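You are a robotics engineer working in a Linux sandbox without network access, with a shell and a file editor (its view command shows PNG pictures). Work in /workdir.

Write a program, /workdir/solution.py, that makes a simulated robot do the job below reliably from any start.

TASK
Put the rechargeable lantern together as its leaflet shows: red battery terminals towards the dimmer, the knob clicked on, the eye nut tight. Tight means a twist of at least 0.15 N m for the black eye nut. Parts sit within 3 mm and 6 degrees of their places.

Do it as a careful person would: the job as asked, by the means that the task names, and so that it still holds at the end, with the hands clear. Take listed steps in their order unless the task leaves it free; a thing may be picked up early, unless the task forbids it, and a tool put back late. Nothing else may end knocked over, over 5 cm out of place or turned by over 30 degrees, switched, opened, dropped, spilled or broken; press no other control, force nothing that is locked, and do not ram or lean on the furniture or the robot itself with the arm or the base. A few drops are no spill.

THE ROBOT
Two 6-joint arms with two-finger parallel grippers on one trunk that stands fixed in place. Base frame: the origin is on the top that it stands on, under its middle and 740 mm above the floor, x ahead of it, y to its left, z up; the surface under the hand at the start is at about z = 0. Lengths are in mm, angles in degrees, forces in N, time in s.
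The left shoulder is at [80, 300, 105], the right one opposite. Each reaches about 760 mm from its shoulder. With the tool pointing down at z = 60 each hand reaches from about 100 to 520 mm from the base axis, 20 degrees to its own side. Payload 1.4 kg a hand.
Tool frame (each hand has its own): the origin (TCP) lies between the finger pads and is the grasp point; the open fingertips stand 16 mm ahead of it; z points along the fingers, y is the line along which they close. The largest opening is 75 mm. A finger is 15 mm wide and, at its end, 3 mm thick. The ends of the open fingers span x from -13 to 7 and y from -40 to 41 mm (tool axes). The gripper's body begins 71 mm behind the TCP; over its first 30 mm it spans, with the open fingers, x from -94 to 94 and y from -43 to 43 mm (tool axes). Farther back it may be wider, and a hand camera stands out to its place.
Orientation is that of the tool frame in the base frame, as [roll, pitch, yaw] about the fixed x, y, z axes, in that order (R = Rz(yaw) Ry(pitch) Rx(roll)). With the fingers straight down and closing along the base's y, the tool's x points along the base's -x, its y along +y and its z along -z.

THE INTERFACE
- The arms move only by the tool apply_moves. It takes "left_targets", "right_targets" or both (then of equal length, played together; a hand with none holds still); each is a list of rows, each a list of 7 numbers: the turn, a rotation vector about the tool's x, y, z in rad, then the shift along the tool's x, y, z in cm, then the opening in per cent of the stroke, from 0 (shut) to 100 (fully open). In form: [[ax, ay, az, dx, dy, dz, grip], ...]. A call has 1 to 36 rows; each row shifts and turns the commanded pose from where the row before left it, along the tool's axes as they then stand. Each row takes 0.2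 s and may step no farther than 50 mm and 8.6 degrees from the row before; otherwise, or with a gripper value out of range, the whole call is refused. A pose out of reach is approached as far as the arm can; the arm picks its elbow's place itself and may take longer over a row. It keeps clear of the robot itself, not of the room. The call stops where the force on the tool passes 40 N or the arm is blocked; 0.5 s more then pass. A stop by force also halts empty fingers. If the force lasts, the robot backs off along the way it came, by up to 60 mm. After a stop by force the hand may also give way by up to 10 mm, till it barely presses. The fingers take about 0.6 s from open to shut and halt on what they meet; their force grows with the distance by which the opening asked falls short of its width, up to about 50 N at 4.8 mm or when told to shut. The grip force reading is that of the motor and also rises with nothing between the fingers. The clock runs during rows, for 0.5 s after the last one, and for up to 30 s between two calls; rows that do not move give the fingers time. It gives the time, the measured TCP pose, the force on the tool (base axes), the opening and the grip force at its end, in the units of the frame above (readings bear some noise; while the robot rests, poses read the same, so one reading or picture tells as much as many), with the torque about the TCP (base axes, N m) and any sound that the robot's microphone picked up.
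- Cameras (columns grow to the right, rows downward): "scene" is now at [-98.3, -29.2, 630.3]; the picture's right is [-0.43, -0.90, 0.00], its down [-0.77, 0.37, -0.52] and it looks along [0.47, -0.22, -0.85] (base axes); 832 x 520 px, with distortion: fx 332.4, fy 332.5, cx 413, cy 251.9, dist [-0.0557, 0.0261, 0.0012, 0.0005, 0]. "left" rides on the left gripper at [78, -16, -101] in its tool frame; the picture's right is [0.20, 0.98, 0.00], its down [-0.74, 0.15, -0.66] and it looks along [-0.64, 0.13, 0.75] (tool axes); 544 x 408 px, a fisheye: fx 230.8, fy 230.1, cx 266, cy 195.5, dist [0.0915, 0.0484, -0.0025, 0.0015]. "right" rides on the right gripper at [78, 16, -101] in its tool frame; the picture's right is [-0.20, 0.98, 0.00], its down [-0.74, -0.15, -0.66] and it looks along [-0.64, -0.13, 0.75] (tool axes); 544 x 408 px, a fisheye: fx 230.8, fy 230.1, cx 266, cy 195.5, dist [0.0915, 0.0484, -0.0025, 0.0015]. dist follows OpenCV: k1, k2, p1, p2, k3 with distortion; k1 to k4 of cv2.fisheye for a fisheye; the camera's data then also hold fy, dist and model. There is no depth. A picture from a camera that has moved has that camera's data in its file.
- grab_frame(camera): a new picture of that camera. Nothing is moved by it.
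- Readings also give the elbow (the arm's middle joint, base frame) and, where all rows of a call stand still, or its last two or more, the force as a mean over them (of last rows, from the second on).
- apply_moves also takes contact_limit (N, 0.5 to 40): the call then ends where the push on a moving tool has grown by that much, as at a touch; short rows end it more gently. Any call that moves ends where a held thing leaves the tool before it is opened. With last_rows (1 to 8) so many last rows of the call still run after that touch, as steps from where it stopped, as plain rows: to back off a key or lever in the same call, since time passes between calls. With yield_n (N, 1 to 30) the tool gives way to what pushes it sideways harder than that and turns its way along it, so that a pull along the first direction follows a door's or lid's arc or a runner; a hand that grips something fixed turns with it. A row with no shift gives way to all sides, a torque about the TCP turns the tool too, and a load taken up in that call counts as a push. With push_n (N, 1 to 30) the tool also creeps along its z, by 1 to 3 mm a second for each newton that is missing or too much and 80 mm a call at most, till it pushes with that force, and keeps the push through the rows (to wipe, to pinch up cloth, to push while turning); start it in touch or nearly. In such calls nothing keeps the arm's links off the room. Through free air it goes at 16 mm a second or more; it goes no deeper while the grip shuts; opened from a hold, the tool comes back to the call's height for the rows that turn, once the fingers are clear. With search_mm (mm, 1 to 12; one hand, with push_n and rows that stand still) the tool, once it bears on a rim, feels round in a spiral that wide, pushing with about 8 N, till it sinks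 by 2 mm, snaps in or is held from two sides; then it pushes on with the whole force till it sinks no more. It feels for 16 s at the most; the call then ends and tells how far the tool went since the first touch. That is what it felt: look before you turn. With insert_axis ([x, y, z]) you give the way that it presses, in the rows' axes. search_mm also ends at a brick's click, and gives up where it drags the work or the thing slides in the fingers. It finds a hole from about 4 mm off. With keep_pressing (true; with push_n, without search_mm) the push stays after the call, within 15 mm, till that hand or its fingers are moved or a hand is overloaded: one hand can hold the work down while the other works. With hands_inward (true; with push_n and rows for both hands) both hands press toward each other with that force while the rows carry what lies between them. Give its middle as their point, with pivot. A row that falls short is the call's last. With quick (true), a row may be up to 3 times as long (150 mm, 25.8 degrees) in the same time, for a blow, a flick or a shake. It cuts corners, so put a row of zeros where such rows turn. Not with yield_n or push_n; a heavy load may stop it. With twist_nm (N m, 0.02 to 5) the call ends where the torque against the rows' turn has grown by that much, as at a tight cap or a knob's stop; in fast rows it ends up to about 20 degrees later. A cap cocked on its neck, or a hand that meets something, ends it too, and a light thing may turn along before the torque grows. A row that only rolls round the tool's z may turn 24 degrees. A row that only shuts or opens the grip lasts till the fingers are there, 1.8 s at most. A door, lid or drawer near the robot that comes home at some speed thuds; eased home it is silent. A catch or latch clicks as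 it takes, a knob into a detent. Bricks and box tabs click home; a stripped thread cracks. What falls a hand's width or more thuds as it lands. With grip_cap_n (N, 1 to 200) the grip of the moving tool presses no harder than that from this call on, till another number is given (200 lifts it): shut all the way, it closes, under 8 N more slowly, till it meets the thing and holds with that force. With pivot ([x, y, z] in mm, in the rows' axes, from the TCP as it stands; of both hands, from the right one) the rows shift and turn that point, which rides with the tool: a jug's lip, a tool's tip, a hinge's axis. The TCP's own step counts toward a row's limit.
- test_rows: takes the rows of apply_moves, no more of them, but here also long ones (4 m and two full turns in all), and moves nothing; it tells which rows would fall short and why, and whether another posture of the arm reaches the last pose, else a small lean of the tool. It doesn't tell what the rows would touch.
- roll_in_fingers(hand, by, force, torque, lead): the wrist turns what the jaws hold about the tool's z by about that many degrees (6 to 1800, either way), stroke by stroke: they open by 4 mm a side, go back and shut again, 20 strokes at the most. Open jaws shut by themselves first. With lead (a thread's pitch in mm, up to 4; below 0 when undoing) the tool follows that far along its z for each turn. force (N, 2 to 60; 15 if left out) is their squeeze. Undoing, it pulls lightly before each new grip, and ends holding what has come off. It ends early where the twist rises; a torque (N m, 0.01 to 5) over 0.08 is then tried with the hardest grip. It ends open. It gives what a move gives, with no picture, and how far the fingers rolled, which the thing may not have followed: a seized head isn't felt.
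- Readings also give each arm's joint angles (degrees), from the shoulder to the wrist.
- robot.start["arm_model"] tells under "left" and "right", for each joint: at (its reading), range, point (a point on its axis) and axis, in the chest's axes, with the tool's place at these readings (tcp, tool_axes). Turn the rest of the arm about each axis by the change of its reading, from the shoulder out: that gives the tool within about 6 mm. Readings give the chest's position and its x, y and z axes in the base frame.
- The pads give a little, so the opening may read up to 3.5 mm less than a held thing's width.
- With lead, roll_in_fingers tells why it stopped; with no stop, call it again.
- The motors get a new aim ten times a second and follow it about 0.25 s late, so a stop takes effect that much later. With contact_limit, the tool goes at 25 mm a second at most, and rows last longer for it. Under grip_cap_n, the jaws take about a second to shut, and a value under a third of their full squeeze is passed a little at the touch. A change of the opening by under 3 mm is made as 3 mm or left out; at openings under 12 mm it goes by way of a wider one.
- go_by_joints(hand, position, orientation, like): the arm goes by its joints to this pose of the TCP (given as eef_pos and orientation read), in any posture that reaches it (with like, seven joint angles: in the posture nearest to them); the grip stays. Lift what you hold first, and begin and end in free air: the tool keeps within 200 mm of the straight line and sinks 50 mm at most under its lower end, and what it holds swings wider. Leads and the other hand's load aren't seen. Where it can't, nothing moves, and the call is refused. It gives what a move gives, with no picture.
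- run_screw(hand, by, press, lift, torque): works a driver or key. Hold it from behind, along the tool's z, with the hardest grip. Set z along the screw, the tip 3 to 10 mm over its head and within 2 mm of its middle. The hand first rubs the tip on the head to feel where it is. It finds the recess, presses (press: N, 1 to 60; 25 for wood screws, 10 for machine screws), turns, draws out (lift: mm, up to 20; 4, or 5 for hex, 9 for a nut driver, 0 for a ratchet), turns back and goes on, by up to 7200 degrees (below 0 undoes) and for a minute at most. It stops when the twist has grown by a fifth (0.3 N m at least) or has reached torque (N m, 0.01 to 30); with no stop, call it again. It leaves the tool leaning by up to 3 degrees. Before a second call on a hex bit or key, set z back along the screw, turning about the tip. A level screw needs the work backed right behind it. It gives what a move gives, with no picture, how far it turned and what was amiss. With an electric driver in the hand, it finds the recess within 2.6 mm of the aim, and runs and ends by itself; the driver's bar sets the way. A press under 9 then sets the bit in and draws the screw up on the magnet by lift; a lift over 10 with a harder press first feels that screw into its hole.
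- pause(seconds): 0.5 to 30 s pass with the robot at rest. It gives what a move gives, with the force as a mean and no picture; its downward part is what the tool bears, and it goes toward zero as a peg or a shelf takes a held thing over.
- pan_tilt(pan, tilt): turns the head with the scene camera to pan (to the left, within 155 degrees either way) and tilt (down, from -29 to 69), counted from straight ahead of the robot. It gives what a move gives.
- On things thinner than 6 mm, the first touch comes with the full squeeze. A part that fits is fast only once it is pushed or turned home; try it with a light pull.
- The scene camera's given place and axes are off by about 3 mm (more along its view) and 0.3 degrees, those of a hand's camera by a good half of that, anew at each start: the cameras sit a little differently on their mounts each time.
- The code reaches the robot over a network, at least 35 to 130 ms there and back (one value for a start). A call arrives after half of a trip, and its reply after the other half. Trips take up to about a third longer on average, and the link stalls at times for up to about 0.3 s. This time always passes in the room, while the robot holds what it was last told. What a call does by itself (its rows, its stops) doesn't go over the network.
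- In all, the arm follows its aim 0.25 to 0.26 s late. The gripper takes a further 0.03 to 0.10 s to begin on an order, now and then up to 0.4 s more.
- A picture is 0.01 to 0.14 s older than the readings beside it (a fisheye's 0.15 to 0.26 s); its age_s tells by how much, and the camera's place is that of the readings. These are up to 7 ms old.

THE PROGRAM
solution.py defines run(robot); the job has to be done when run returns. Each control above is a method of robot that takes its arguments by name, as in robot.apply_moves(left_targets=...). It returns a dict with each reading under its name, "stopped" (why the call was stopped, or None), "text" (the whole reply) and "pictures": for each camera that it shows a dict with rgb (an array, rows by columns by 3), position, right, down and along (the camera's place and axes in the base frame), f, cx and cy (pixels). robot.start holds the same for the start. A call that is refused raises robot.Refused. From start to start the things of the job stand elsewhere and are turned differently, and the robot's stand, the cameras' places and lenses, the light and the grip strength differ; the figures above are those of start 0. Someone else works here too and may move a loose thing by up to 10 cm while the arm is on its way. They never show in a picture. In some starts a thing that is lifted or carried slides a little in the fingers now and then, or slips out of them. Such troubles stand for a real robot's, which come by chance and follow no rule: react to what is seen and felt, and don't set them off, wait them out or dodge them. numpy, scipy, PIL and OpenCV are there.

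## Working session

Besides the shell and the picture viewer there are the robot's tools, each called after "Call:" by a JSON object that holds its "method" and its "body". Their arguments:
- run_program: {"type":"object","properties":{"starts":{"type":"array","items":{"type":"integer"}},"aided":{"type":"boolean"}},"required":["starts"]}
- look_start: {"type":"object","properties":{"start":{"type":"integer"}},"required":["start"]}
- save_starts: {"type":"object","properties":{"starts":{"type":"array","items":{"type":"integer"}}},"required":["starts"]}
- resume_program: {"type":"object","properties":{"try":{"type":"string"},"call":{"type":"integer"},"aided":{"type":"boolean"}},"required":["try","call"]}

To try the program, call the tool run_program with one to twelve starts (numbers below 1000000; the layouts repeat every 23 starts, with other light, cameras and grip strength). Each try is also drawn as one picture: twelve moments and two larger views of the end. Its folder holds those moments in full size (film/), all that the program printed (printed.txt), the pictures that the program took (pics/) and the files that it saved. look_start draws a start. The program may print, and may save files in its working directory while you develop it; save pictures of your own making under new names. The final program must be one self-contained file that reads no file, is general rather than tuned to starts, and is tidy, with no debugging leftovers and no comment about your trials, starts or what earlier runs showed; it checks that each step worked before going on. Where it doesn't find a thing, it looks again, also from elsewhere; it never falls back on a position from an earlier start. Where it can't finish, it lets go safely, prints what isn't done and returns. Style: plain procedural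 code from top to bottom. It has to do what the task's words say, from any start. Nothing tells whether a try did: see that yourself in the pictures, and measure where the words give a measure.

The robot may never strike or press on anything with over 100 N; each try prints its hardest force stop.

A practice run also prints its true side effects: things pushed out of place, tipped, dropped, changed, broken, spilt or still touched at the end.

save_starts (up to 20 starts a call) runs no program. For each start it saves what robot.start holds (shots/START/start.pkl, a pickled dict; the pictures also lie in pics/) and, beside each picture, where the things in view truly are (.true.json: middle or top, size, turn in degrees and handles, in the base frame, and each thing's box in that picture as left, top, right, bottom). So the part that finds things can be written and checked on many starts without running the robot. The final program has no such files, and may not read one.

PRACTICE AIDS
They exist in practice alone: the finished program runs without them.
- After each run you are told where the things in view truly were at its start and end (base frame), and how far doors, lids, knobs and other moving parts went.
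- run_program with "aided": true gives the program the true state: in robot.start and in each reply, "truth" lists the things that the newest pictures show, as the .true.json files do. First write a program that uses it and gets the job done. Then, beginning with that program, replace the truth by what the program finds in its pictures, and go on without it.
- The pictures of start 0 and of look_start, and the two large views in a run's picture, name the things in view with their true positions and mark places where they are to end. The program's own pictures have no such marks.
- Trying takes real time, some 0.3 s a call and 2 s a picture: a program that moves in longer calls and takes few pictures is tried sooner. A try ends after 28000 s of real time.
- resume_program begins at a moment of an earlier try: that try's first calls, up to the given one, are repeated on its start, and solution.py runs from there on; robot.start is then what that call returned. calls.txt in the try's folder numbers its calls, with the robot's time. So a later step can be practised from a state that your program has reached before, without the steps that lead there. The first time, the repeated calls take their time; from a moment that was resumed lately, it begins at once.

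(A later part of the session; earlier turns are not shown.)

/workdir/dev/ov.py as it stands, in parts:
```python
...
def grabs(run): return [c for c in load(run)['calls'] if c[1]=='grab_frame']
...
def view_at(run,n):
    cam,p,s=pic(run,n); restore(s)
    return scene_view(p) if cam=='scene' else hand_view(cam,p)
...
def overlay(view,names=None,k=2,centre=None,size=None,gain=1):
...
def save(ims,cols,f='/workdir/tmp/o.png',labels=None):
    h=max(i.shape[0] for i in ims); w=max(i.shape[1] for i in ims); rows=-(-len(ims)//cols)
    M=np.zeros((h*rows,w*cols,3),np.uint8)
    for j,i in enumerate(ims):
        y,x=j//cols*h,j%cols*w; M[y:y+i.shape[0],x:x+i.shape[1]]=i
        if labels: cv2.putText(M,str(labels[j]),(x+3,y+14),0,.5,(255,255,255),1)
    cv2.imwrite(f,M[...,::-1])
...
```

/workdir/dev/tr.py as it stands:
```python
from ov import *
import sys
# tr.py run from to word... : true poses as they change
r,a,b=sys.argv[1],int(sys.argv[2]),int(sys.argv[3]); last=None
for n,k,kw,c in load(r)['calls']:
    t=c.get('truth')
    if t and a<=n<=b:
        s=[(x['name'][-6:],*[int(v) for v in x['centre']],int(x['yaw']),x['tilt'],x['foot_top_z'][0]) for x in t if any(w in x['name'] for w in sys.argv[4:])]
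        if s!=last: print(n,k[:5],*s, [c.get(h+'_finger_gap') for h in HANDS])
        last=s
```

Call:
{"method": "run_program", "body": {"starts": [47,103,108,111], "aided": true}}

```text
start 47: the program ran to its end; ended at 1883 s after 1190 calls; force stops 0; side effects: none; picture: runs/024_start47/film.png
truly, at the start (base frame, mm): lantern base middle [329.0, -145.0, 79.0], turned -38.0 degrees; blue battery middle [185.0, -75.0, 17.0], turned -179.0 degrees; blue battery middle [227.0, -248.0, 17.0], turned 114.0 degrees; dimmer switch middle [353.0, 90.0, 27.0], turned 57.0 degrees; lantern deck middle [266.0, 37.0, 18.0], turned -48.0 degrees; reflector ring middle [437.0, -316.0, 7.0], turned 83.0 degrees; lamp column middle [607.0, -482.0, 32.0], turned 100.0 degrees; clear globe middle [495.0, -215.0, 42.0], turned 135.0 degrees; lantern hood middle [587.0, -382.0, 14.0], turned -144.0 degrees; yellow dimmer knob middle [87.0, 74.0, 8.0], turned 111.0 degrees; black eye nut middle [475.0, -372.0, 15.0], turned -146.0 degrees; lantern leaflet middle [613.0, -40.0, 133.0], turned -52.0 degrees
truly, at the end (base frame, mm): lantern base middle [373.0, -204.0, 79.0], turned -37.0 degrees; dimmer switch middle [351.0, -234.0, 31.0], turned -37.0 degrees; lantern deck middle [373.0, -203.0, 42.0], turned -37.0 degrees; reflector ring middle [373.0, -203.0, 54.0], turned 77.0 degrees; lamp column middle [373.0, -203.0, 91.0], turned -158.0 degrees; clear globe middle [374.0, -203.0, 89.0], turned -160.0 degrees; lantern hood middle [373.0, -203.0, 139.0], turned 152.0 degrees; yellow dimmer knob middle [351.0, -234.0, 56.0], turned 37.0 degrees; black eye nut middle [375.0, -200.0, 173.0], turned 31.0 degrees; lantern leaflet middle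 [613.0, -40.0, 133.0], turned -52.0 degrees; clamp disc middle [-178.0, 604.0, 5.0], turned -52.0 degrees; scrap tray middle [-248.0, 474.0, 12.0], turned -52.0 degrees; burnt transformer middle [-249.0, 687.0, 14.0], turned -32.0 degrees; new transformer middle [-353.0, 603.0, 14.0], turned 18.0 degrees
placed 9 cpu 161 real 2735

start 103: the program ran to its end; ended at 2922 s after 1801 calls; force stops 1, the hardest at 51 N; side effects: none; picture: runs/024_start103/film.png
truly, at the start (base frame, mm): lantern base middle [381.0, -149.0, 79.0], turned -54.0 degrees; blue battery middle [476.0, -279.0, 17.0], turned 66.0 degrees; blue battery middle [233.0, -26.0, 17.0], turned -142.0 degrees; dimmer switch middle [244.0, -199.0, 27.0], turned -175.0 degrees; lantern deck middle [325.0, 35.0, 18.0], turned -116.0 degrees; reflector ring middle [588.0, -184.0, 7.0], turned 71.0 degrees; lamp column middle [409.0, -291.0, 32.0], turned 103.0 degrees; clear globe middle [656.0, -350.0, 42.0], turned -127.0 degrees; lantern hood middle [718.0, -261.0, 14.0], turned 8.0 degrees; yellow dimmer knob middle [204.0, 55.0, 8.0], turned -129.0 degrees; black eye nut middle [524.0, -235.0, 15.0], turned -132.0 degrees; lantern leaflet middle [575.0, 67.0, 133.0], turned -39.0 degrees
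truly, at the end (base frame, mm): lantern base middle [383.0, -148.0, 79.0], turned -53.0 degrees; lantern deck middle [383.0, -148.0, 42.0], turned -54.0 degrees; reflector ring middle [383.0, -148.0, 54.0], turned 78.0 degrees; lamp column middle [382.0, -148.0, 91.0], turned 75.0 degrees; clear globe middle [383.0, -148.0, 89.0], turned -115.0 degrees; lantern hood middle [384.0, -148.0, 139.0], turned -22.0 degrees; yellow dimmer knob middle [353.0, -171.0, 56.0], turned 131.0 degrees; black eye nut middle [526.0, -235.0, 15.0], turned -132.0 degrees; lantern leaflet middle [575.0, 67.0, 133.0], turned -39.0 degrees
EXC RuntimeError('dev limit')
placed 9 cpu 208 real 4055

start 108: the program ran to its end; ended at 2212 s after 1441 calls; force stops 0; side effects: none; picture: runs/024_start108/film.png
truly, at the start (base frame, mm): lantern base middle [364.0, -42.0, 79.0], turned 23.0 degrees; blue battery middle [514.0, 24.0, 17.0], turned -160.0 degrees; blue battery middle [235.0, -64.0, 17.0], turned -121.0 degrees; dimmer switch middle [214.0, -8.0, 27.0], turned 7.0 degrees; lantern deck middle [394.0, 336.0, 18.0], turned 84.0 degrees; reflector ring middle [535.0, -138.0, 7.0], turned -50.0 degrees; lamp column middle [532.0, -224.0, 32.0], turned -94.0 degrees; clear globe middle [489.0, -357.0, 42.0], turned 38.0 degrees; lantern hood middle [202.0, -325.0, 14.0], turned 94.0 degrees; yellow dimmer knob middle [414.0, 133.0, 8.0], turned -76.0 degrees; black eye nut middle [357.0, -294.0, 15.0], turned -102.0 degrees; lantern leaflet middle [663.0, 11.0, 133.0], turned -80.0 degrees
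truly, at the end (base frame, mm): lantern base middle [364.0, -43.0, 79.0], turned 23.0 degrees; dimmer switch middle [379.0, -78.0, 31.0], turned 23.0 degrees; lantern deck middle [364.0, -43.0, 42.0], turned 23.0 degrees; reflector ring middle [364.0, -43.0, 54.0], turned -101.0 degrees; lamp column middle [365.0, -43.0, 91.0], turned 174.0 degrees; clear globe middle [364.0, -43.0, 89.0], turned 73.0 degrees; lantern hood middle [364.0, -43.0, 139.0], turned 163.0 degrees; yellow dimmer knob middle [379.0, -78.0, 56.0], turned -168.0 degrees; black eye nut middle [364.0, -43.0, 173.0], turned -27.0 degrees; scrap tray middle [145.0, 798.0, 12.0], turned -80.0 degrees; new transformer middle [111.0, 960.0, 14.0], turned -10.0 degrees
placed 10 cpu 110 real 3244

start 111: the program ran to its end; ended at 2416 s after 1526 calls; force stops 0; side effects: none; picture: runs/024_start111/film.png
truly, at the start (base frame, mm): lantern base middle [231.0, -74.0, 79.0], turned 91.0 degrees; blue battery middle [498.0, 130.0, 17.0], turned -113.0 degrees; blue battery middle [368.0, 632.0, 17.0], turned -77.0 degrees; dimmer switch middle [415.0, 562.0, 27.0], turned 113.0 degrees; lantern deck middle [318.0, 426.0, 18.0], turned -71.0 degrees; reflector ring middle [227.0, 247.0, 7.0], turned -134.0 degrees; lamp column middle [380.0, 279.0, 32.0], turned 16.0 degrees; clear globe middle [470.0, -89.0, 42.0], turned 174.0 degrees; lantern hood middle [202.0, 140.0, 14.0], turned -172.0 degrees; yellow dimmer knob middle [264.0, 302.0, 8.0], turned -7.0 degrees; black eye nut middle [406.0, 217.0, 15.0], turned -177.0 degrees; light bulb middle [115.0, -578.0, -73.0], turned 118.0 degrees
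truly, at the end (base frame, mm): lantern base middle [236.0, -74.0, 79.0], turned 89.0 degrees; lantern deck middle [236.0, -74.0, 42.0], turned 89.0 degrees; reflector ring middle [235.0, -74.0, 54.0], turned 165.0 degrees; lamp column middle [236.0, -73.0, 91.0], turned 64.0 degrees; clear globe middle [236.0, -74.0, 89.0], turned 117.0 degrees; lantern hood middle [236.0, -73.0, 139.0], turned 166.0 degrees; black eye nut middle [236.0, -74.0, 173.0], turned -44.0 degrees; light bulb middle [115.0, -578.0, -73.0], turned 118.0 degrees
placed 10 cpu 108 real 3465
```

```bash
cd /workdir/dev; cat > sm <<'EOF'
#!/bin/bash
# summary of mishaps
for r in "$@"; do echo "== $r"; d=/workdir/runs/$(printf %03d $((10#${r%%_*})))_start${r#*_}
grep -E "DROP|PRINT|support|fallen (True|False)|lean [0-9]|TRUTH|Error|!! .*(left the tool|force)|survey\(" $d/log.txt | sed -E 's/  */ /g; s/support\([a-z]*,\([a-z,]*\),[a-z ]*,\((base|None).*\) -> [0-9.]*/sup \1/; s/-> \((left|right),.* tilt/\1 tilt/; s/TRUTH .*\((.[^(]*)\)\]/DONE \1/; s/PRINT Trying again://' | grep -v "practice drop" | cut -c1-${W:-130} | awk '/ sup /{printf "%s ", $(NF>3?(index($0,"[ ")==1?5:4):NF); next} {print}'; done
EOF
chmod +x sm; ./sm 24_47 24_103
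```

```text
== 24_47
[ 6] survey((base,first battery,second battery,dimmer,deck,knob),((0.4,base,<267.7,32.3,0.0,0>),(0.8,base,<329.8,-148.1,0.0,0>),(0
[ 34] DONE 'tern base', [373.0, -204.0, 79.0], -38.0, 0, [0.0, 159.0]
[ 52] DROP first battery [ 364.08 -212.16 155.58]
0.00 0.80 [ 76] -> True on None fallen True mid [ 340.04 -354.18 10.1 ] lean 90 TRUE [347.0, -349.0, 11.0] -173.0 90
[ 76] right tilt 10/1 > 10/0 lean 90 > 90
[ 89] !! stopped in row 8 (right hand): the held thing left the tool; the commanded pose is now the measured one
[ 89]  the right hand was stopped: stopped in row 8 (right hand): the held thing left the tool; the commanded pose is now the meas
0.00 0.86 [ 104] -> True on None fallen True mid [ 346.04 -355.04 9.55] lean 91 TRUE [351.0, -350.0, 11.0] -174.0 90
[ 104] right tilt 11/-0 > 10/0 lean 91 > 90
[ 116] -> <257.5,-600.1,11.2,90> lean 90
0.00 0.78 [ 135] -> True on None fallen True mid [ 239.75 -599.63 11.38] lean 90 TRUE [252.0, -593.0, 11.0] 1.0 90
[ 135] right tilt 35/1 > -55/0 lean 90 > 0
[ 147] -> <280.0,-560.0,0.0,0> lean 0
0.00 0.81 [ 165] -> True on None fallen False mid [ 280.48 -561.1 17.5 ] lean 0 TRUE [290.0, -554.0, 17.0] 2.0 0
[ 236] DONE 'e battery', [396.0, -218.0, 21.0], -38.0, 1, [4.0, 39.0]
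[ 328] DONE 'e battery', [396.0, -218.0, 21.0], -37.0, 0, [4.0, 39.0]
[ 371] DROP dimmer [ 319.69 -131.78 89.54]
0.00 0.68 [ 395] -> True on None fallen True mid [318.74 -81.96 7.85] lean 90 TRUE [321.0, -81.0, 8.0] 2.0 90
[ 395] left tilt -35/-1 > 47/-0 lean 90 > 8
0.00 0.59 [ 423] -> True on None fallen True mid [320.08 -84.42 8.42] lean 90 TRUE [321.0, -81.0, 8.0] 2.0 90
0.00 0.72 [ 436] -> True on None fallen True mid [319.78 -83.68 7.78] lean 90 TRUE [321.0, -81.0, 8.0] 2.0 90
[ 436] left tilt -35/-1 > 47/0 lean 90 > 8
[ 451] -> <359.3,276.0,1.2,170> lean 9
0.00 0.76 [ 469] -> True on None fallen False mid [359.51 275.77 27. ] lean 0 TRUE [359.0, 277.0, 27.0] -11.0 0
[ 531] DONE 'er switch', [351.0, -235.0, 31.0], -37.0, 0, [4.0, 58.0]
[ 596] DONE 'tern deck', [374.0, -204.0, 42.0], -37.0, 0, [24.0, 59.0]
[ 620] DROP knob [230.14 -63.87 110.24]
0.00 0.89 [ 638] -> True on None fallen False mid [229.85 -60.4 7.5 ] lean 0 TRUE [232.0, -60.0, 8.0] 112.0 0
[ 684] DONE 'mmer knob', [351.0, -234.0, 56.0], 37.0, 0, [48.0, 63.0]
[ 701] DROP reflector [ 431.65 -300.99 71.46]
0.00 0.90 [ 720] -> True on None fallen False mid [ 419.2 -299.12 6.5 ] lean 0 TRUE [425.0, -293.0, 7.0] 64.0 0
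[ 757] DONE 'ctor ring', [375.0, -204.0, 54.0], 77.0, 0, [47.0, 60.0]
0.00 0.45 [ 824] -> False on base fallen False mid [ 370.06 -208.22 90.95] lean 0 TRUE [373.0, -204.0, 91.0] -158.0 0
[ 824] PRINT The column went down into its seat, but does not show there plainly.
[ 824] DONE 'mp column', [373.0, -204.0, 91.0], -158.0, 0, [59.0, 123.0]
[ 838] DROP globe [ 492.27 -221.14 57.46]
0.00 0.73 [ 856] -> True on None fallen False mid [ 493.22 -221.58 42. ] lean 0 TRUE [496.0, -214.0, 42.0] 135.0 0
[ 900] DONE 'ear globe', [373.0, -202.0, 89.0], -160.0, 0, [47.0, 131.0]
[ 925] DROP hood [ 373.64 -210.41 163.79]
0.31 0.86 [ 953] -> True on None fallen True mid [ 386.37 -213.34 152.1 ] lean 51 TRUE [388.0, -209.0, 153.0] -110.0 51
[ 953]  the hood cannot be gripped where it has fallen.
0.00 0.80 [ 966] -> True on None fallen True mid [ 386.27 -215.79 153.72] lean 52 TRUE [388.0, -209.0, 153.0] -110.0 51
[ 966] right tilt -11/31 > -55/0 lean 52 > 0
[ 980] -> <280.0,-40.0,0.0,150> lean 0
0.00 0.88 [1001] -> True on None fallen False mid [279.25 -39.23 13.5 ] lean 0 TRUE [282.0, -36.0, 14.0] -141.0 0
[1048] DONE 'tern hood', [373.0, -203.0, 139.0], 152.0, 0, [125.0, 152.0]
[1072] DROP nut [ 371.54 -203.61 178.27]
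0.00 0.00 [1096] -> False on None fallen True mid [ 375.89 -203.9 15.5 ] lean 0 TRUE [375.0, -200.0, 173.0] 31.0 6
[1096] survey((nut)) t=100
0.00 0.00 [1125] -> False on None fallen True mid [ 532.62 -271.51 15.5 ] lean 0 TRUE [375.0, -200.0, 173.0] 31.0 6
[1125] survey((nut)) t=106
0.00 0.00 [1157] -> False on None fallen True mid [ 537.54 -258.64 14. ] lean 90 TRUE [375.0, -200.0, 173.0] 31.0 6
[1157] survey((nut)) t=110
0.00 0.00 [1172] -> False on None fallen True mid [ 753.83 -308.49 10.72] lean 128 TRUE [375.0, -200.0, 173.0] 31.0 6
[1172] survey((nut)) t=135
0.00 0.44 [1187] -> False on None fallen True mid [ 808.08 -361.21 10.72] lean 128 TRUE [375.0, -200.0, 173.0] 31.0 6
[1187] PRINT Stopped, as the nut does not show. Not done: nut.
[1187] PRINT While letting go: the robot refused apply_moves: row 6 steps farther than a row can; nothing moved.
[1187] PRINT While letting go: the robot refused apply_moves: row 6 steps farther than a row can; nothing moved.
[1187] PRINT While letting go: the robot refused apply_moves: row 6 steps farther than a row can; nothing moved.
== 24_103
[ 6] survey((base,first battery,second battery,dimmer,deck,knob),((0.4,base,<322.8,41.1,0.0,0>),(0.8,base,<378.6,-143.8,0.0,0>),(0
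[ 34] DONE 'tern base', [381.0, -149.0, 79.0], -54.0, 0, [0.0, 159.0]
[ 52] DROP first battery [240.96 -44.21 72.13]
0.00 0.82 [ 70] -> True on None fallen False mid [240.59 -41.41 17.5 ] lean 0 TRUE [254.0, -43.0, 17.0] -142.0 0
[ 87] !! stopped in row 8 (right hand): the held thing left the tool; the commanded pose is now the measured one
[ 87]  the right hand was stopped: stopped in row 8 (right hand): the held thing left the tool; the commanded pose is now the meas
0.00 0.88 [ 108] -> True on None fallen True mid [253.62 -12.28 23.1 ] lean 90 TRUE [268.0, -14.0, 24.0] -128.0 90
[ 108] right tilt 35/-38 > -55/0 lean 90 > 0
[ 123] !! stopped in row 1 (right hand): the force on the tool passed its limit at 51 N (the readings are from after the stop); th
[ 124]  the first battery slipped out of the fingers.
0.00 0.80 [ 140] -> True on None fallen True mid [266.06 -8.7 23.46] lean 89 TRUE [279.0, -10.0, 25.0] -137.0 90
[ 140] right tilt 28/-41 > -56/0 lean 89 > 4
[ 155]  the fingers did not close on the first battery.
0.00 0.87 [ 171] -> True on None fallen True mid [279.78 -21.54 23. ] lean 90 TRUE [293.0, -23.0, 25.0] -176.0 90
[ 171] left tilt -50/-1 > 40/0 lean 90 > 0
0.00 0.81 [ 199] -> True on None fallen True mid [282.25 -25.56 23.64] lean 90 TRUE [293.0, -23.0, 25.0] -176.0 90
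0.00 0.86 [ 212] -> True on None fallen True mid [282.68 -22.39 23.09] lean 89 TRUE [293.0, -23.0, 25.0] -176.0 90
[ 212] left tilt -49/-0 > 40/0 lean 89 > 0
[ 229] !! stopped in row 10 (left hand): the held thing left the tool; the commanded pose is now the measured one
[ 229]  the left hand was stopped: stopped in row 10 (left hand): the held thing left the tool; the commanded pose is now the meas
0.00 0.86 [ 248] -> True on None fallen True mid [279.59 -32.03 23.74] lean 89 TRUE [291.0, -32.0, 25.0] -174.0 90
[ 248] left tilt -54/-0 > 35/0 lean 89 > 0
[ 266] -> <140.0,-100.0,0.0,-70> lean 0
0.00 0.84 [ 288] -> True on None fallen False mid [141.3 -99.44 17.5 ] lean 0 TRUE [154.0, -102.0, 17.0] -68.0 0
[ 344] DONE 'e battery', [399.0, -167.0, 22.0], -54.0, 1, [4.0, 39.0]
[ 359] !! stopped in row 9 (right hand): the held thing left the tool; the commanded pose is now the measured one
[ 359]  the right hand was stopped: stopped in row 9 (right hand): the held thing left the tool; the commanded pose is now the mea
0.00 0.83 [ 375] -> True on None fallen True mid [ 446.65 -310.29 8.45] lean 89 TRUE [461.0, -304.0, 11.0] -114.0 90
[ 375] right tilt 39/0 > -50/0 lean 89 > 0
[ 390] !! stopped in row 10 (right hand): the held thing left the tool; the commanded pose is now the measured one
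[ 390]  the right hand was stopped: stopped in row 10 (right hand): the held thing left the tool; the commanded pose is now the me
0.00 0.84 [ 405] -> True on None fallen True mid [ 442.16 -317.4 9.83] lean 89 TRUE [457.0, -311.0, 11.0] -111.0 90
[ 405] right tilt 39/-0 > -50/0 lean 89 > 0
[ 418] -> <298.6,-541.1,1.2,-140> lean 6
0.00 0.80 [ 440] -> True on None fallen False mid [ 304.07 -541.36 17.5 ] lean 0 TRUE [324.0, -535.0, 17.0] -142.0 0
[ 466] DROP second battery [ 358.98 -130.69 51.6 ]
0.30 0.74 [ 484] -> True on None fallen True mid [ 365.17 -128.6 24.49] lean 178 TRUE [374.0, -125.0, 31.0] -54.0 0
[ 484] right tilt -49/2 > 40/0 lean 178 > 90
[ 498] -> <317.2,-437.3,11.1,170> lean 90
0.00 0.86 [ 518] -> True on None fallen True mid [ 323.36 -426.15 9.18] lean 89 TRUE [342.0, -421.0, 11.0] 83.0 90
[ 518] right tilt 34/0 > -55/0 lean 89 > 0
[ 529] -> <360.0,-460.0,0.0,0> lean 0
0.00 0.81 [ 551] -> True on None fallen False mid [ 361.56 -461.12 17.5 ] lean 0 TRUE [381.0, -455.0, 17.0] 2.0 0
[ 567] !! stopped in row 7 (right hand): the held thing left the tool; the commanded pose is now the measured one
[ 567]  the right hand was stopped: stopped in row 7 (right hand): the held thing left the tool; the commanded pose is now the mea
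0.00 0.66 [ 582] -> True on None fallen True mid [ 402.44 -469.44 8.71] lean 87 TRUE [422.0, -462.0, 11.0] -179.0 90
[ 582] right tilt -42/1 > 45/0 lean 87 > 0
[ 594] -> <360.0,-460.0,0.0,60> lean 0
0.00 0.91 [ 614] -> True on None fallen True mid [ 362.81 -458.58 14.98] lean 178 TRUE [382.0, -453.0, 17.0] -119.0 180
[ 614] right tilt -54/2 > 35/0 lean 178 > 90
[ 625] -> <293.7,-476.3,25.1,159> lean 90
0.00 0.82 [ 647] -> True on None fallen True mid [ 305.19 -466.81 22.68] lean 90 TRUE [324.0, -460.0, 25.0] 160.0 90
[ 647] right tilt -50/-1 > 40/0 lean 90 > 0
[ 658] -> <320.0,-520.0,0.0,0> lean 0
0.00 0.84 [ 677] -> True on None fallen False mid [ 323.22 -521.32 17.5 ] lean 0 TRUE [343.0, -514.0, 17.0] 2.0 0
[ 693] !! stopped in row 13 (right hand): the held thing left the tool; the commanded pose is now the measured one
[ 693]  the right hand was stopped: stopped in row 13 (right hand): the held thing left the tool; the commanded pose is now the me
0.00 0.88 [ 714] -> True on None fallen True mid [ 293.57 -536.43 16.78] lean 180 TRUE [337.0, -508.0, 64.0] 2.0 2
[ 714] right tilt -55/-0 > 35/0 lean 180 > 90
[ 730] -> <293.5,-468.8,25.1,-50> lean 90
0.00 0.82 [ 749] -> True on None fallen True mid [ 286.05 -480.18 24.4 ] lean 89 TRUE [304.0, -475.0, 25.0] 130.0 90
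[ 749] right tilt -54/1 > 35/0 lean 89 > 0
[ 760] -> <320.0,-520.0,0.0,130> lean 0
0.00 0.80 [ 779] -> True on None fallen False mid [ 325.04 -521.65 17.5 ] lean 0 TRUE [345.0, -515.0, 17.0] 131.0 0
[ 792] !! stopped in row 11 (right hand): the held thing left the tool; the commanded pose is now the measured one
[ 792]  the right hand was stopped: stopped in row 11 (right hand): the held thing left the tool; the commanded pose is now the me
0.00 0.87 [ 807] -> True on None fallen False mid [ 305.89 -530.71 17.5 ] lean 0 TRUE [327.0, -524.0, 17.0] 130.0 0
[ 871] DONE 'e battery', [399.0, -167.0, 22.0], -54.0, 1, [4.0, 39.0]
[ 887] DROP dimmer [ 253.8 -189.62 75.22]
0.00 0.79 [ 905] -> True on None fallen False mid [ 253.1 -189.27 27. ] lean 0 TRUE [269.0, -188.0, 27.0] -176.0 0
[1034] DONE 'er switch', [353.0, -172.0, 31.0], 127.0, 0, [4.0, 58.0]
[1125] DONE 'tern deck', [383.0, -148.0, 42.0], -54.0, 0, [24.0, 59.0]
[1155] DROP knob [ 346.59 -174.12 77.67]
0.00 0.85 [1179] -> True on None fallen True mid [ 383.3 -196.17 54.98] lean 91 TRUE [398.0, -192.0, 55.0] -143.0 90
[1179] right tilt 4/3 > 5/0 lean 91 > 90
[1193] -> <284.8,-34.2,8.4,-40> lean 90
0.00 0.86 [1214] -> True on None fallen True mid [282.07 -35.62 8.72] lean 87 TRUE [295.0, -35.0, 8.0] -40.0 88
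[1214] right tilt -47/-0 > 40/0 lean 87 > 0
[1231] -> <280.0,-40.0,0.0,130> lean 0
0.00 0.89 [1251] -> True on None fallen False mid [280.5 -35.27 7.5 ] lean 0 TRUE [294.0, -35.0, 8.0] 1.0 0
[1329] DONE 'mmer knob', [353.0, -171.0, 56.0], 131.0, 0, [48.0, 63.0]
[1348] DROP reflector [ 532.2 -185.15 78.52]
0.00 0.87 [1366] -> True on None fallen False mid [ 533.75 -184.97 6.5 ] lean 0 TRUE [544.0, -178.0, 7.0] 71.0 0
[1409] DONE 'ctor ring', [383.0, -148.0, 54.0], 77.0, 0, [47.0, 60.0]
[1430] DROP column [ 359.07 -146.88 165.89]
0.00 0.52 [1454] -> True on None fallen True mid [ 336.85 -166.8 29.01] lean 164 TRUE [257.0, -62.0, 11.0] -135.0 90
[1454]  the column cannot be gripped where it has fallen.
0.00 0.32 [1467] -> False on None fallen True mid [ 336.85 -166.8 29.01] lean 164 TRUE [257.0, -62.0, 11.0] -135.0 90
[1467] survey((column,globe,hood,nut)) t=182
0.00 0.89 [1490] -> True on None fallen True mid [243.24 -62.29 11.95] lean 90 TRUE [257.0, -62.0, 11.0] -135.0 90
[1490] right tilt 35/1 > -55/0 lean 90 > 0
[1506] -> <260.0,-20.0,0.0,160> lean 0
0.00 0.86 [1528] -> True on None fallen False mid [259.28 -20.49 32. ] lean 0 TRUE [272.0, -19.0, 32.0] 34.0 180
[1602] DONE 'mp column', [382.0, -148.0, 91.0], 75.0, 180, [59.0, 123.0]
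[1621] DROP globe [ 603.06 -328.38 63.74]
0.00 0.69 [1639] -> True on None fallen False mid [ 611.69 -327.61 42. ] lean 0 TRUE [617.0, -321.0, 42.0] -127.0 0
[1688] DONE 'ear globe', [383.0, -148.0, 89.0], -115.0, 0, [47.0, 131.0]
[1707] DROP hood [ 594.49 -230.73 89.95]
0.00 0.86 [1725] -> True on None fallen False mid [ 600.55 -230.63 13.5 ] lean 0 TRUE [610.0, -222.0, 14.0] 7.0 0
[1773] DONE 'tern hood', [384.0, -148.0, 139.0], -22.0, 0, [125.0, 152.0]
[1791] DROP nut [ 516.57 -241.37 54.56]
 if _D['n'] > _D.get('max', 1500) or _tm.time() - _D['t0'] > _D.get('tmax', 7000): raise RuntimeError('dev limit')
RuntimeError: dev limit
```

```bash
cd /workdir/dev; W=120 ./sm 24_108 24_111 | grep -v "fallen False.*lean 0 TRUE .* 0$"
```

```text
== 24_108
[ 6] survey((base,first battery,second battery,dimmer,deck,knob),((0.2,base,<390.2,301.6,0.0,0>),(0.8,base,<369.4,-41.1,
[ 35] DONE 'tern base', [364.0, -42.0, 79.0], 23.0, 0, [0.0, 159.0]
[ 118] DONE 'e battery', [235.0, -64.0, 17.0], -121.0, 0, [0.0, 35.0]
[ 132] DROP second battery [231.97 -68.53 51.65]
[ 194] DONE 'e battery', [339.0, -50.0, 21.0], 22.0, 0, [4.0, 39.0]
[ 210] DROP dimmer [271.83 -23.33 91.77]
0.00 0.77 [ 234] -> True on None fallen True mid [216.28 23.72 8.11] lean 91 TRUE [218.0, 25.0, 8.0] -170.0 90
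[ 234] left tilt -46/-2 > 45/0 lean 91 > 0
0.00 0.59 [ 262] -> True on None fallen True mid [220.55 21.6 9.76] lean 90 TRUE [218.0, 25.0, 8.0] -170.0 90
0.00 0.76 [ 275] -> True on None fallen True mid [219.27 21.11 8.19] lean 91 TRUE [218.0, 25.0, 8.0] -170.0 90
[ 275] left tilt -46/-1 > 45/0 lean 91 > 0
[ 294] -> <180.0,-20.0,0.0,120> lean 0
[ 546] DONE 'er switch', [379.0, -77.0, 31.0], 24.0, 0, [4.0, 58.0]
[ 569] DROP deck [393.88 248.7 67.21]
[ 651] DONE 'tern deck', [364.0, -41.0, 42.0], 23.0, 0, [24.0, 59.0]
[ 681] DROP knob [379.52 -82.69 75.08]
0.00 0.85 [ 705] -> True on None fallen True mid [398.11 -85.79 55.07] lean 92 TRUE [397.0, -77.0, 55.0] -52.0 90
[ 705] right tilt -8/4 > -10/0 lean 92 > 90
[ 720] -> <403.7,-246.5,8.4,-150> lean 90
0.00 0.79 [ 737] -> True on None fallen True mid [ 400.01 -241.06 7.79] lean 92 TRUE [404.0, -230.0, 8.0] 32.0 88
[ 737] left tilt -47/0 > 38/0 lean 92 > 7
[ 754] -> <360.6,140.9,1.2,-120> lean 8
[ 825] DONE 'mmer knob', [379.0, -77.0, 56.0], -168.0, 0, [48.0, 63.0]
[ 842] DROP reflector [ 506.51 -119.32 80.13]
0.00 0.00 [ 869] -> False on None fallen True mid [ 505.36 -118.81 6.5 ] lean 0 TRUE [506.0, -110.0, 7.0] -32.0 0
[ 869] survey((reflector,column,globe,hood,nut)) t=64
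0.00 0.15 [ 925] -> False on None fallen True mid [ 597.42 -245.9 6.5 ] lean 0 TRUE [506.0, -110.0, 7.0] -32.0 0
[ 925] survey((reflector,column,globe,hood,nut)) t=75
[1107] DONE 'ctor ring', [365.0, -41.0, 54.0], -102.0, 0, [47.0, 60.0]
[1123] DROP column [ 531.48 -236.19 58.03]
0.00 0.87 [1141] -> True on None fallen True mid [ 569.41 -230.82 11.73] lean 89 TRUE [572.0, -217.0, 11.0] -74.0 90
[1141] right tilt -39/-1 > 50/0 lean 89 > 0
[1153] -> <360.0,-460.0,0.0,30> lean 0
0.00 0.85 [1172] -> True on None fallen False mid [ 361.3 -458.98 32. ] lean 0 TRUE [372.0, -448.0, 32.0] 120.0 180
[1223] DONE 'mp column', [364.0, -43.0, 91.0], 176.0, 180, [59.0, 123.0]
[1239] DROP globe [ 482.58 -367.85 54.57]
[1305] DONE 'ear globe', [363.0, -43.0, 89.0], 73.0, 0, [47.0, 131.0]
[1320] DROP hood [ 195.57 -328.74 55.48]
[1388] DONE 'tern hood', [364.0, -41.0, 139.0], 163.0, 0, [125.0, 152.0]
[1434] DONE 'k eye nut', [364.0, -43.0, 173.0], -27.0, 0, [157.0, 188.0]
[1434] PRINT The lantern is together.
== 24_111
[ 6] survey((base,first battery,second battery,dimmer,deck,knob),((0.3,base,<185.7,150.3,0.0,0>),(0.9,base,<235.9,-69.7,
[ 35] DONE 'tern base', [231.0, -74.0, 79.0], 91.0, 0, [0.0, 159.0]
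[ 142] DONE 'e battery', [368.0, 632.0, 17.0], -77.0, 0, [0.0, 35.0]
[ 192] DROP second battery [263.5 -99. 140.95]
0.00 0.72 [ 210] -> True on None fallen True mid [258.83 -78.76 27.82] lean 166 TRUE [251.0, -80.0, 31.0] -39.0 174
[ 210] right tilt 34/9 > -45/0 lean 166 > 90
[ 224] -> <371.4,-164.8,11.1,-150> lean 90
0.00 0.82 [ 241] -> True on None fallen True mid [ 377.2 -174.43 9.41] lean 92 TRUE [374.0, -174.0, 11.0] -67.0 90
[ 241] right tilt 42/0 > -50/0 lean 92 > 0
[ 256] -> <380.0,-180.0,0.0,120> lean 0
[ 548]  the second battery does not go into its seat.
[ 550] -> <380.0,-180.0,0.0,30> lean 0
[ 612] DONE 'e battery', [233.0, -100.0, 22.0], 90.0, 1, [4.0, 40.0]
[ 665] DROP dimmer [149.41 43.47 72.21]
0.00 0.67 [ 687] -> True on None fallen True mid [133.16 72.44 16.28] lean 89 TRUE [132.0, 69.0, 15.0] 109.0 90
[ 687] left tilt -34/-1 > 47/0 lean 89 > 8
[ 694]  the left hand was stopped: out of reach.
0.00 0.71 [ 707] -> True on None fallen True mid [132.19 72.64 15.44] lean 90 TRUE [132.0, 69.0, 15.0] 109.0 90
[ 707] left tilt -10/-0 > -10/0 lean 90 > 90
[ 719] -> <400.8,22.8,15.1,50> lean 90
0.00 0.71 [ 737] -> True on None fallen True mid [382.06 38.56 13.92] lean 90 TRUE [380.0, 35.0, 15.0] 139.0 90
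[ 737] left tilt -50/-0 > 40/0 lean 90 > 0
[ 750] -> <340.0,80.0,0.0,-120> lean 0
[ 823] DONE 'er switch', [274.0, -74.0, 31.0], -91.0, 0, [4.0, 58.0]
[ 841] DROP deck [297.5 132.14 122.79]
[ 917] DONE 'tern deck', [237.0, -74.0, 42.0], 90.0, 0, [24.0, 59.0]
[ 933] DROP knob [250.31 31.36 135.91]
[1000] DONE 'mmer knob', [274.0, -74.0, 56.0], -42.0, 0, [48.0, 63.0]
[1055] DONE 'ctor ring', [236.0, -74.0, 54.0], 166.0, 0, [47.0, 60.0]
[1074] DROP column [340.24 179.62 89.23]
[1143] DONE 'mp column', [237.0, -73.0, 91.0], 65.0, 0, [59.0, 123.0]
[1163] DROP globe [394.06 -80.93 92.87]
[1200] !! stopped in row 16 (right hand): the held thing left the tool; the commanded pose is now the measured one
[1200]  the right hand was stopped: stopped in row 16 (right hand): the held thing left the tool; the commanded pose is 
0.00 0.86 [1221] -> True on None fallen True mid [263.65 46.81 24.73] lean 90 TRUE [265.0, 45.0, 25.0] 155.0 90
[1221] right tilt -30/1 > 60/0 lean 90 > 0
[1232] -> <380.0,-220.0,0.0,-110> lean 0
0.00 0.71 [1251] -> True on None fallen False mid [ 381.43 -218.23 42. ] lean 0 TRUE [377.0, -219.0, 42.0] 5.0 180
[1292] DONE 'ear globe', [237.0, -74.0, 89.0], 118.0, 180, [47.0, 131.0]
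[1318] DROP hood [204.78 71.01 112.67]
[1393] DONE 'tern hood', [236.0, -73.0, 139.0], 167.0, 0, [125.0, 152.0]
[1425] DROP nut [237.05 -70.92 174.93]
[1519] DONE 'k eye nut', [236.0, -74.0, 173.0], -44.0, 0, [157.0, 188.0]
[1519] PRINT The lantern is together.
```

```bash
cd /workdir/dev; SKIP='sight|park' ./lg 24_103 108 126; echo ...;  SKIP='sight|park' ./lg 24_103 140 157; echo ...; SKIP='park|glide' ./lg 24_47 806 824;
```

```text
[ 108] support(right,(right,right,right),first battery,(base,<26.0,3.0,4.5,0>,[1, 1, 1, 0, 0, 2])) -> 0 0.00 
[ 108] support(right,(right,right,right),first battery,(None,<268.2,-23.6,24.2,-129>,(2,2,2,4,4,4))) -> 0.9 0.88 q0.91 s4 q0.95 s10 q0.87 s1
[ 108] refine(right,first battery,5) -> True q0.91 s4 <266.5,-22.9,22.2,-131>
[ 108] refine(right,first battery,5) -> True q0.96 s3 <267.0,-23.1,22.1,-130>
[ 108] refine(right,first battery,5) -> True q0.88 s3 <267.3,-23.2,23.1,-129>
[ 108] -> True on None fallen True mid [253.62 -12.28 23.1 ] lean 90 TRUE [268.0, -14.0, 24.0] -128.0 90
[ 108] plan_righting(first battery)
[ 108] -> (right,(<7.0,-0.0,32.4,-0>,(21,0,50,(0,180),-2)),<180.0,-60.0,0.0,-150>) tilt 35/-38 > -55/0 lean 90 > 0
[ 108] pick(right,first battery,(<7.0,-0.0,32.4,-0>,(21,0,50,(0,180),-2)))
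[ 109] set_gap(right,63.0) gap 62.5 force 0.1
[ 111] travel(right,[84, 15, 116, 39, 139, -49],55) miss [ 0.24 -0.44 0.04 -0.14 -0.34 0.52]
[ 111] look(right,first battery)
[ 112] refine(right,first battery,7) -> True q0.82 s2 <267.5,-23.4,23.1,-129>
[ 112] -> True 
[ 116] settle(right,<239.7,-6.3,53.3,-62>,2) err [ 1. -1.6 3.93] [ 0.51 0.86 -0.55]
[ 116] look(right,first battery)
[ 117] refine(right,first battery,7) -> True q0.76 s3 <267.6,-23.2,22.7,-129>
[ 117] -> True 
[ 121] settle(right,<239.9,-6.2,28.5,-62>,1.1) err [ 5.21 -3.51 22.02] [ 3.28 3.89 -1.17]
[ 122] refine(right,first battery,6) -> False q0.43 s13 <267.8,-23.1,22.7,-129>
[ 123] !! stopped in row 1 (right hand): the force on the tool passed its limit at 51 N (the readings are from after the stop); the commanded pose is now the measured one
[ 123] set_gap(right,0){'grip_cap_n': 35} gap 49.0 force 0.1
[ 124] TROUBLE in check_hold the first battery slipped out of the fingers
[ 124] TROUBLE in pick the first battery slipped out of the fingers
[ 124] TROUBLE in place_part the first battery slipped out of the fingers
[ 124] PRINT Trying again: the first battery slipped out of the fingers.
[ 124] recover()
[ 125] let_go(right)
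...
[ 140] support(right,(right,right,right),first battery,(base,<26.0,3.0,4.5,0>,[1, 1, 1, 0, 0, 2])) -> 0 0.00 
[ 140] support(right,(right,right,right),first battery,(None,<277.8,-21.9,24.7,-139>,(2,2,2,4,4,4))) -> 0.8 0.80 q0.78 s2 q0.76 s0 q0.91 s4
[ 140] refine(right,first battery,5) -> True q0.78 s2 <279.0,-21.2,24.2,-133>
[ 140] refine(right,first battery,5) -> True q0.80 s1 <278.8,-21.3,23.7,-134>
[ 140] refine(right,first battery,5) -> True q0.92 s10 <278.0,-21.5,23.1,-135>
[ 140] -> True on None fallen True mid [266.06 -8.7 23.46] lean 89 TRUE [279.0, -10.0, 25.0] -137.0 90
[ 140] plan_righting(first battery)
[ 140] -> (right,(<7.7,-0.0,35.5,-0>,(21,0,50,(0,180),-2)),<339.2,-480.9,0.8,-130>) tilt 28/-41 > -56/0 lean 89 > 4
[ 140] pick(right,first battery,(<7.7,-0.0,35.5,-0>,(21,0,50,(0,180),-2)))
[ 141] set_gap(right,63.0) gap 63.0 force 0.1
[ 143] travel(right,[81, 16, 113, 39, 137, -45],55) miss [ 0.61 -0.22 -0.47 0.25 -0.83 0.93]
[ 143] look(right,first battery)
[ 144] refine(right,first battery,7) -> True q0.83 s2 <278.1,-21.6,23.5,-135>
[ 144] -> True 
[ 148] settle(right,<250.1,1.4,54.9,-67>,2) err [0.24 1.05 4.3 ] [ 0.66 -0.47 1.08]
[ 148] look(right,first battery)
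[ 149] refine(right,first battery,7) -> True q0.79 s11 <278.0,-21.0,23.4,-135>
[ 149] -> True 
[ 153] settle(right,<250.5,1.3,30.1,-68>,1.1) err [1.55 3.69 3.79] [ 1.06 -0.08 0.65]
[ 154] refine(right,first battery,6) -> False q0.29 s10 <278.2,-21.2,23.4,-135>
[ 155] set_gap(right,0){'grip_cap_n': 35} gap 0.0 force 0.2
[ 155] TROUBLE in pick the fingers did not close on the first battery
[ 155] TROUBLE in place_part the fingers did not close on the first battery
[ 155] PRINT Trying again: the fingers did not close on the first battery.
[ 155] recover()
[ 156] let_go(right)
...
[ 808] travel(right,[48, 3, 93, 85, 115, -86]) miss [-0.34 -0.61 -0.13 0.1 -0.24 -0.04]
[ 808] look(right,column)
[ 809] sight(right,base) -> True m0.97 q0.91 s4 <369.7,-208.8,-0.0,-38>
[ 809] sits(right,column) -> False q0.78 s4 d[-0.52 0.55 3.74 -0.37 0.56 0.3 ] [-0. -0. 59.] tilt [-0. 0.]
[ 809] sight(right,globe) -> True m0.84 q0.86 s0 <491.8,-221.6,-0.1,-1>
[ 809] -> False 
[ 809] search(right,column)
[ 811] travel(right,[6, -4, 80, 84, 75, -36]) miss [ 0.46 0.67 -0.14 -0.19 0.24 0.03]
[ 812] refine(right,base) -> True q0.90 s1 <369.6,-208.7,-0.0,-38>
[ 814] travel(right,[36, -19, 110, 61, 120, 44]) miss [-0.58 -0.52 0.31 0.12 -0.39 -0.17]
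[ 815] refine(right,base) -> True q0.88 s3 <369.6,-208.6,-0.0,-38>
[ 817] travel(right,[-19, -31, 140, 39, 42, -50]) miss [ 0.99 0.28 -0.25 0.06 0.63 1.06]
[ 818] refine(right,base) -> True q0.88 s2 <369.7,-208.6,-0.0,-39>
[ 818] sight(right,globe) -> True m0.52 q0.56 s1 <491.8,-221.6,-0.0,-1>
[ 818] sight(right,nut) -> True m0.68 q0.77 s0 <468.4,-379.9,-0.0,-0>
[ 820] travel(right,[-11, 7, 100, 82, 51, -104]) miss [-0.31 -0.29 0.37 -0.22 -0.46 -0.24]
[ 821] refine(right,base) -> True q0.92 s6 <369.4,-208.5,-0.0,-38>
[ 821] sight(right,globe) -> True m0.61 q0.61 s1 <491.8,-221.6,-0.0,-1>
[ 823] travel(right,[28, -49, 150, 27, 113, 17]) miss [-0.64 0.27 0.1 -0.36 -0.32 -0.84]
[ 824] refine(right,base) -> True q0.84 s3 <369.4,-208.4,-0.0,-38>
[ 824] sight(right,globe) -> False m0.25 <491.8,-221.6,-0.0,-1>
[ 824] sight(right,nut) -> True m0.67 q0.70 s0 <468.4,-379.9,-0.0,-0>
[ 824] support(right,(right,right,right),column,(base,<0.0,0.0,59.0,0>,[1, 1, 1, 0, 0, 2])) -> 0 0.00 
[ 824] support(right,(right,right,right),column,(None,<348.2,-236.8,0.1,102>,(2,2,2,4,4,4))) -> 0.5 0.45 q0.43 s2 q0.45 s1 q0.49 s1
[ 824] -> False on base fallen False mid [ 370.06 -208.22 90.95] lean 0 TRUE [373.0, -204.0, 91.0] -158.0 0
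[ 824] PRINT The column went down into its seat, but does not show there plainly.
[ 824] -> True 
[ 824] TRUTH [('tern base', [373.0, -204.0, 79.0], -37.0, 0, [0.0, 159.0]), ('mp column', [373.0, -204.0, 91.0], -158.0, 0, [59.0, 123.0])]
[ 824] place_part(globe)
[ 824] locate(globe)
[ 824] examine(right,globe)
```

```bash
cd /workdir/dev; cat > /workdir/tmp/v.py <<'EOF'
import sys; sys.path.insert(0,'/workdir/dev')
from ov import *
ims=[];lab=[]
for run,ns in (('24_103',(112,117,122)),('24_47',(809,812,815)),('24_108',(853,856,859))):
    g=[c[0] for c in grabs(run)]
    for n in ns:
        n=min(g,key=lambda x:abs(x-n)); ims.append(overlay(view_at(run,n),None,1)); lab.append(f'{run} {n}')
save(ims,3,labels=lab)
EOF
python3 /workdir/tmp/v.py; python3 tr.py 24_103 100 123 battery | tail -8;  SKIP='park|glide' ./lg 24_108 842 869
```

```text
100 test_ ('attery', 476, -279, 17, 66, 0, 0.0) ('attery', 268, -14, 24, -128, 90, 0.0) [None, None]
114 apply ('attery', 476, -279, 17, 66, 0, 0.0) ('attery', 268, -14, 24, -129, 90, 0.0) [62.5, 75.0]
118 apply ('attery', 476, -279, 17, 66, 0, 0.0) ('attery', 273, -13, 24, -130, 90, 0.0) [62.2, 75.0]
119 apply ('attery', 476, -279, 17, 66, 0, 0.0) ('attery', 275, -14, 25, -133, 90, 0.0) [62.0, 75.0]
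120 apply ('attery', 476, -279, 17, 66, 0, 0.0) ('attery', 276, -13, 25, -134, 90, 0.0) [62.0, 75.0]
123 apply ('attery', 476, -279, 17, 66, 0, 0.0) ('attery', 280, -12, 27, -140, 90, 0.0) [49.0, 75.0]
[ 842] travel(right,[29, 9, 125, -1, 96, -112]) miss [-0.08 0.16 -0.7 0.92 -0.02 0.09]
[ 842] DROP reflector [ 506.51 -119.32 80.13]
[ 843] set_gap(right,56.8) gap 56.9 force 0.0
[ 845] set_gap(right,0){'grip_cap_n': 35} gap 0.0 force 0.0
[ 845] TROUBLE in seat practice drop
[ 845] TROUBLE in mount practice drop
[ 845] TROUBLE in place_part practice drop
[ 845] PRINT Trying again: practice drop.
[ 845] recover()
[ 846] let_go(right)
[ 848] set_gap(right,6.5) gap 5.9 force 0.1
[ 848] back_off(right)
[ 850] back_off(left)
[ 851] place_part(reflector)
[ 851] locate(reflector)
[ 851] search(right,reflector)
[ 853] travel(right,[17, 38, 64, 65, 69, -56]) miss [ 0.33 -0.57 0.13 0.21 0.46 -0.26]
[ 854] refine(right,base) -> True q0.90 s5 <365.5,-50.3,-0.1,21>
[ 854] sight(right,column) -> True m0.79 q0.96 s21 <529.7,-236.9,-0.0,0>
[ 856] travel(right,[23, 28, 79, 48, 93, 7]) miss [-0.41 0.59 -0.9 0.77 -0.64 -0.31]
[ 857] sight(right,column) -> True m0.79 q0.82 s2 <529.7,-236.9,-0.0,0>
[ 859] travel(right,[15, 43, 54, 83, 90, 105]) miss [ 0.11 -0.55 0.16 -0.36 0.4 0.42]
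[ 860] refine(right,base) -> True q0.91 s3 <365.4,-50.0,-0.1,22>
[ 860] sight(right,nut) -> True m0.58 q0.77 s1 <352.0,-303.3,0.0,0>
[ 862] travel(right,[19, 56, 31, 73, 125, 57]) miss [ 0.09 0.45 -0.69 0.19 -0.28 0.19]
[ 863] sight(right,globe) -> True m0.67 q0.65 s2 <483.7,-369.7,0.0,-0>
[ 863] sight(right,column) -> True m0.54 q0.85 s6 <529.8,-236.9,-0.0,0>
[ 865] travel(right,[14, 0, 116, 10, 102, 8]) miss [ 0.29 -0.13 1.23 -0.68 0.69 -0.09]
[ 866] sight(right,globe) -> True m0.65 q0.59 s2 <483.6,-369.7,0.0,-0>
[ 866] sight(right,column) -> True m0.80 q0.96 s5 <529.8,-236.9,-0.1,0>
[ 868] travel(right,[-5, 49, 38, 73, 54, -58]) miss [ 0.29 0.06 -0.99 0.44 1.2 0.62]
[ 869] sight(right,column) -> True m0.30 q0.86 s5 <529.8,-237.0,-0.1,0>
[ 869] support(right,(right,right,right),reflector,(base,<0.0,0.0,47.0,0>,[1, 1, 1, 0, 0, 2])) -> 0 0.00 
[ 869] support(right,(right,right,right),reflector,(None,<611.7,-222.8,21.7,137>,(2,2,2,4,4,4))) -> 0.0 0.00 q0.01 s0 None None
[ 869] -> False on None fallen True mid [ 505.36 -118.81 6.5 ] lean 0 TRUE [506.0, -110.0, 7.0] -32.0 0
[ 869] survey((reflector,column,globe,hood,nut))
```

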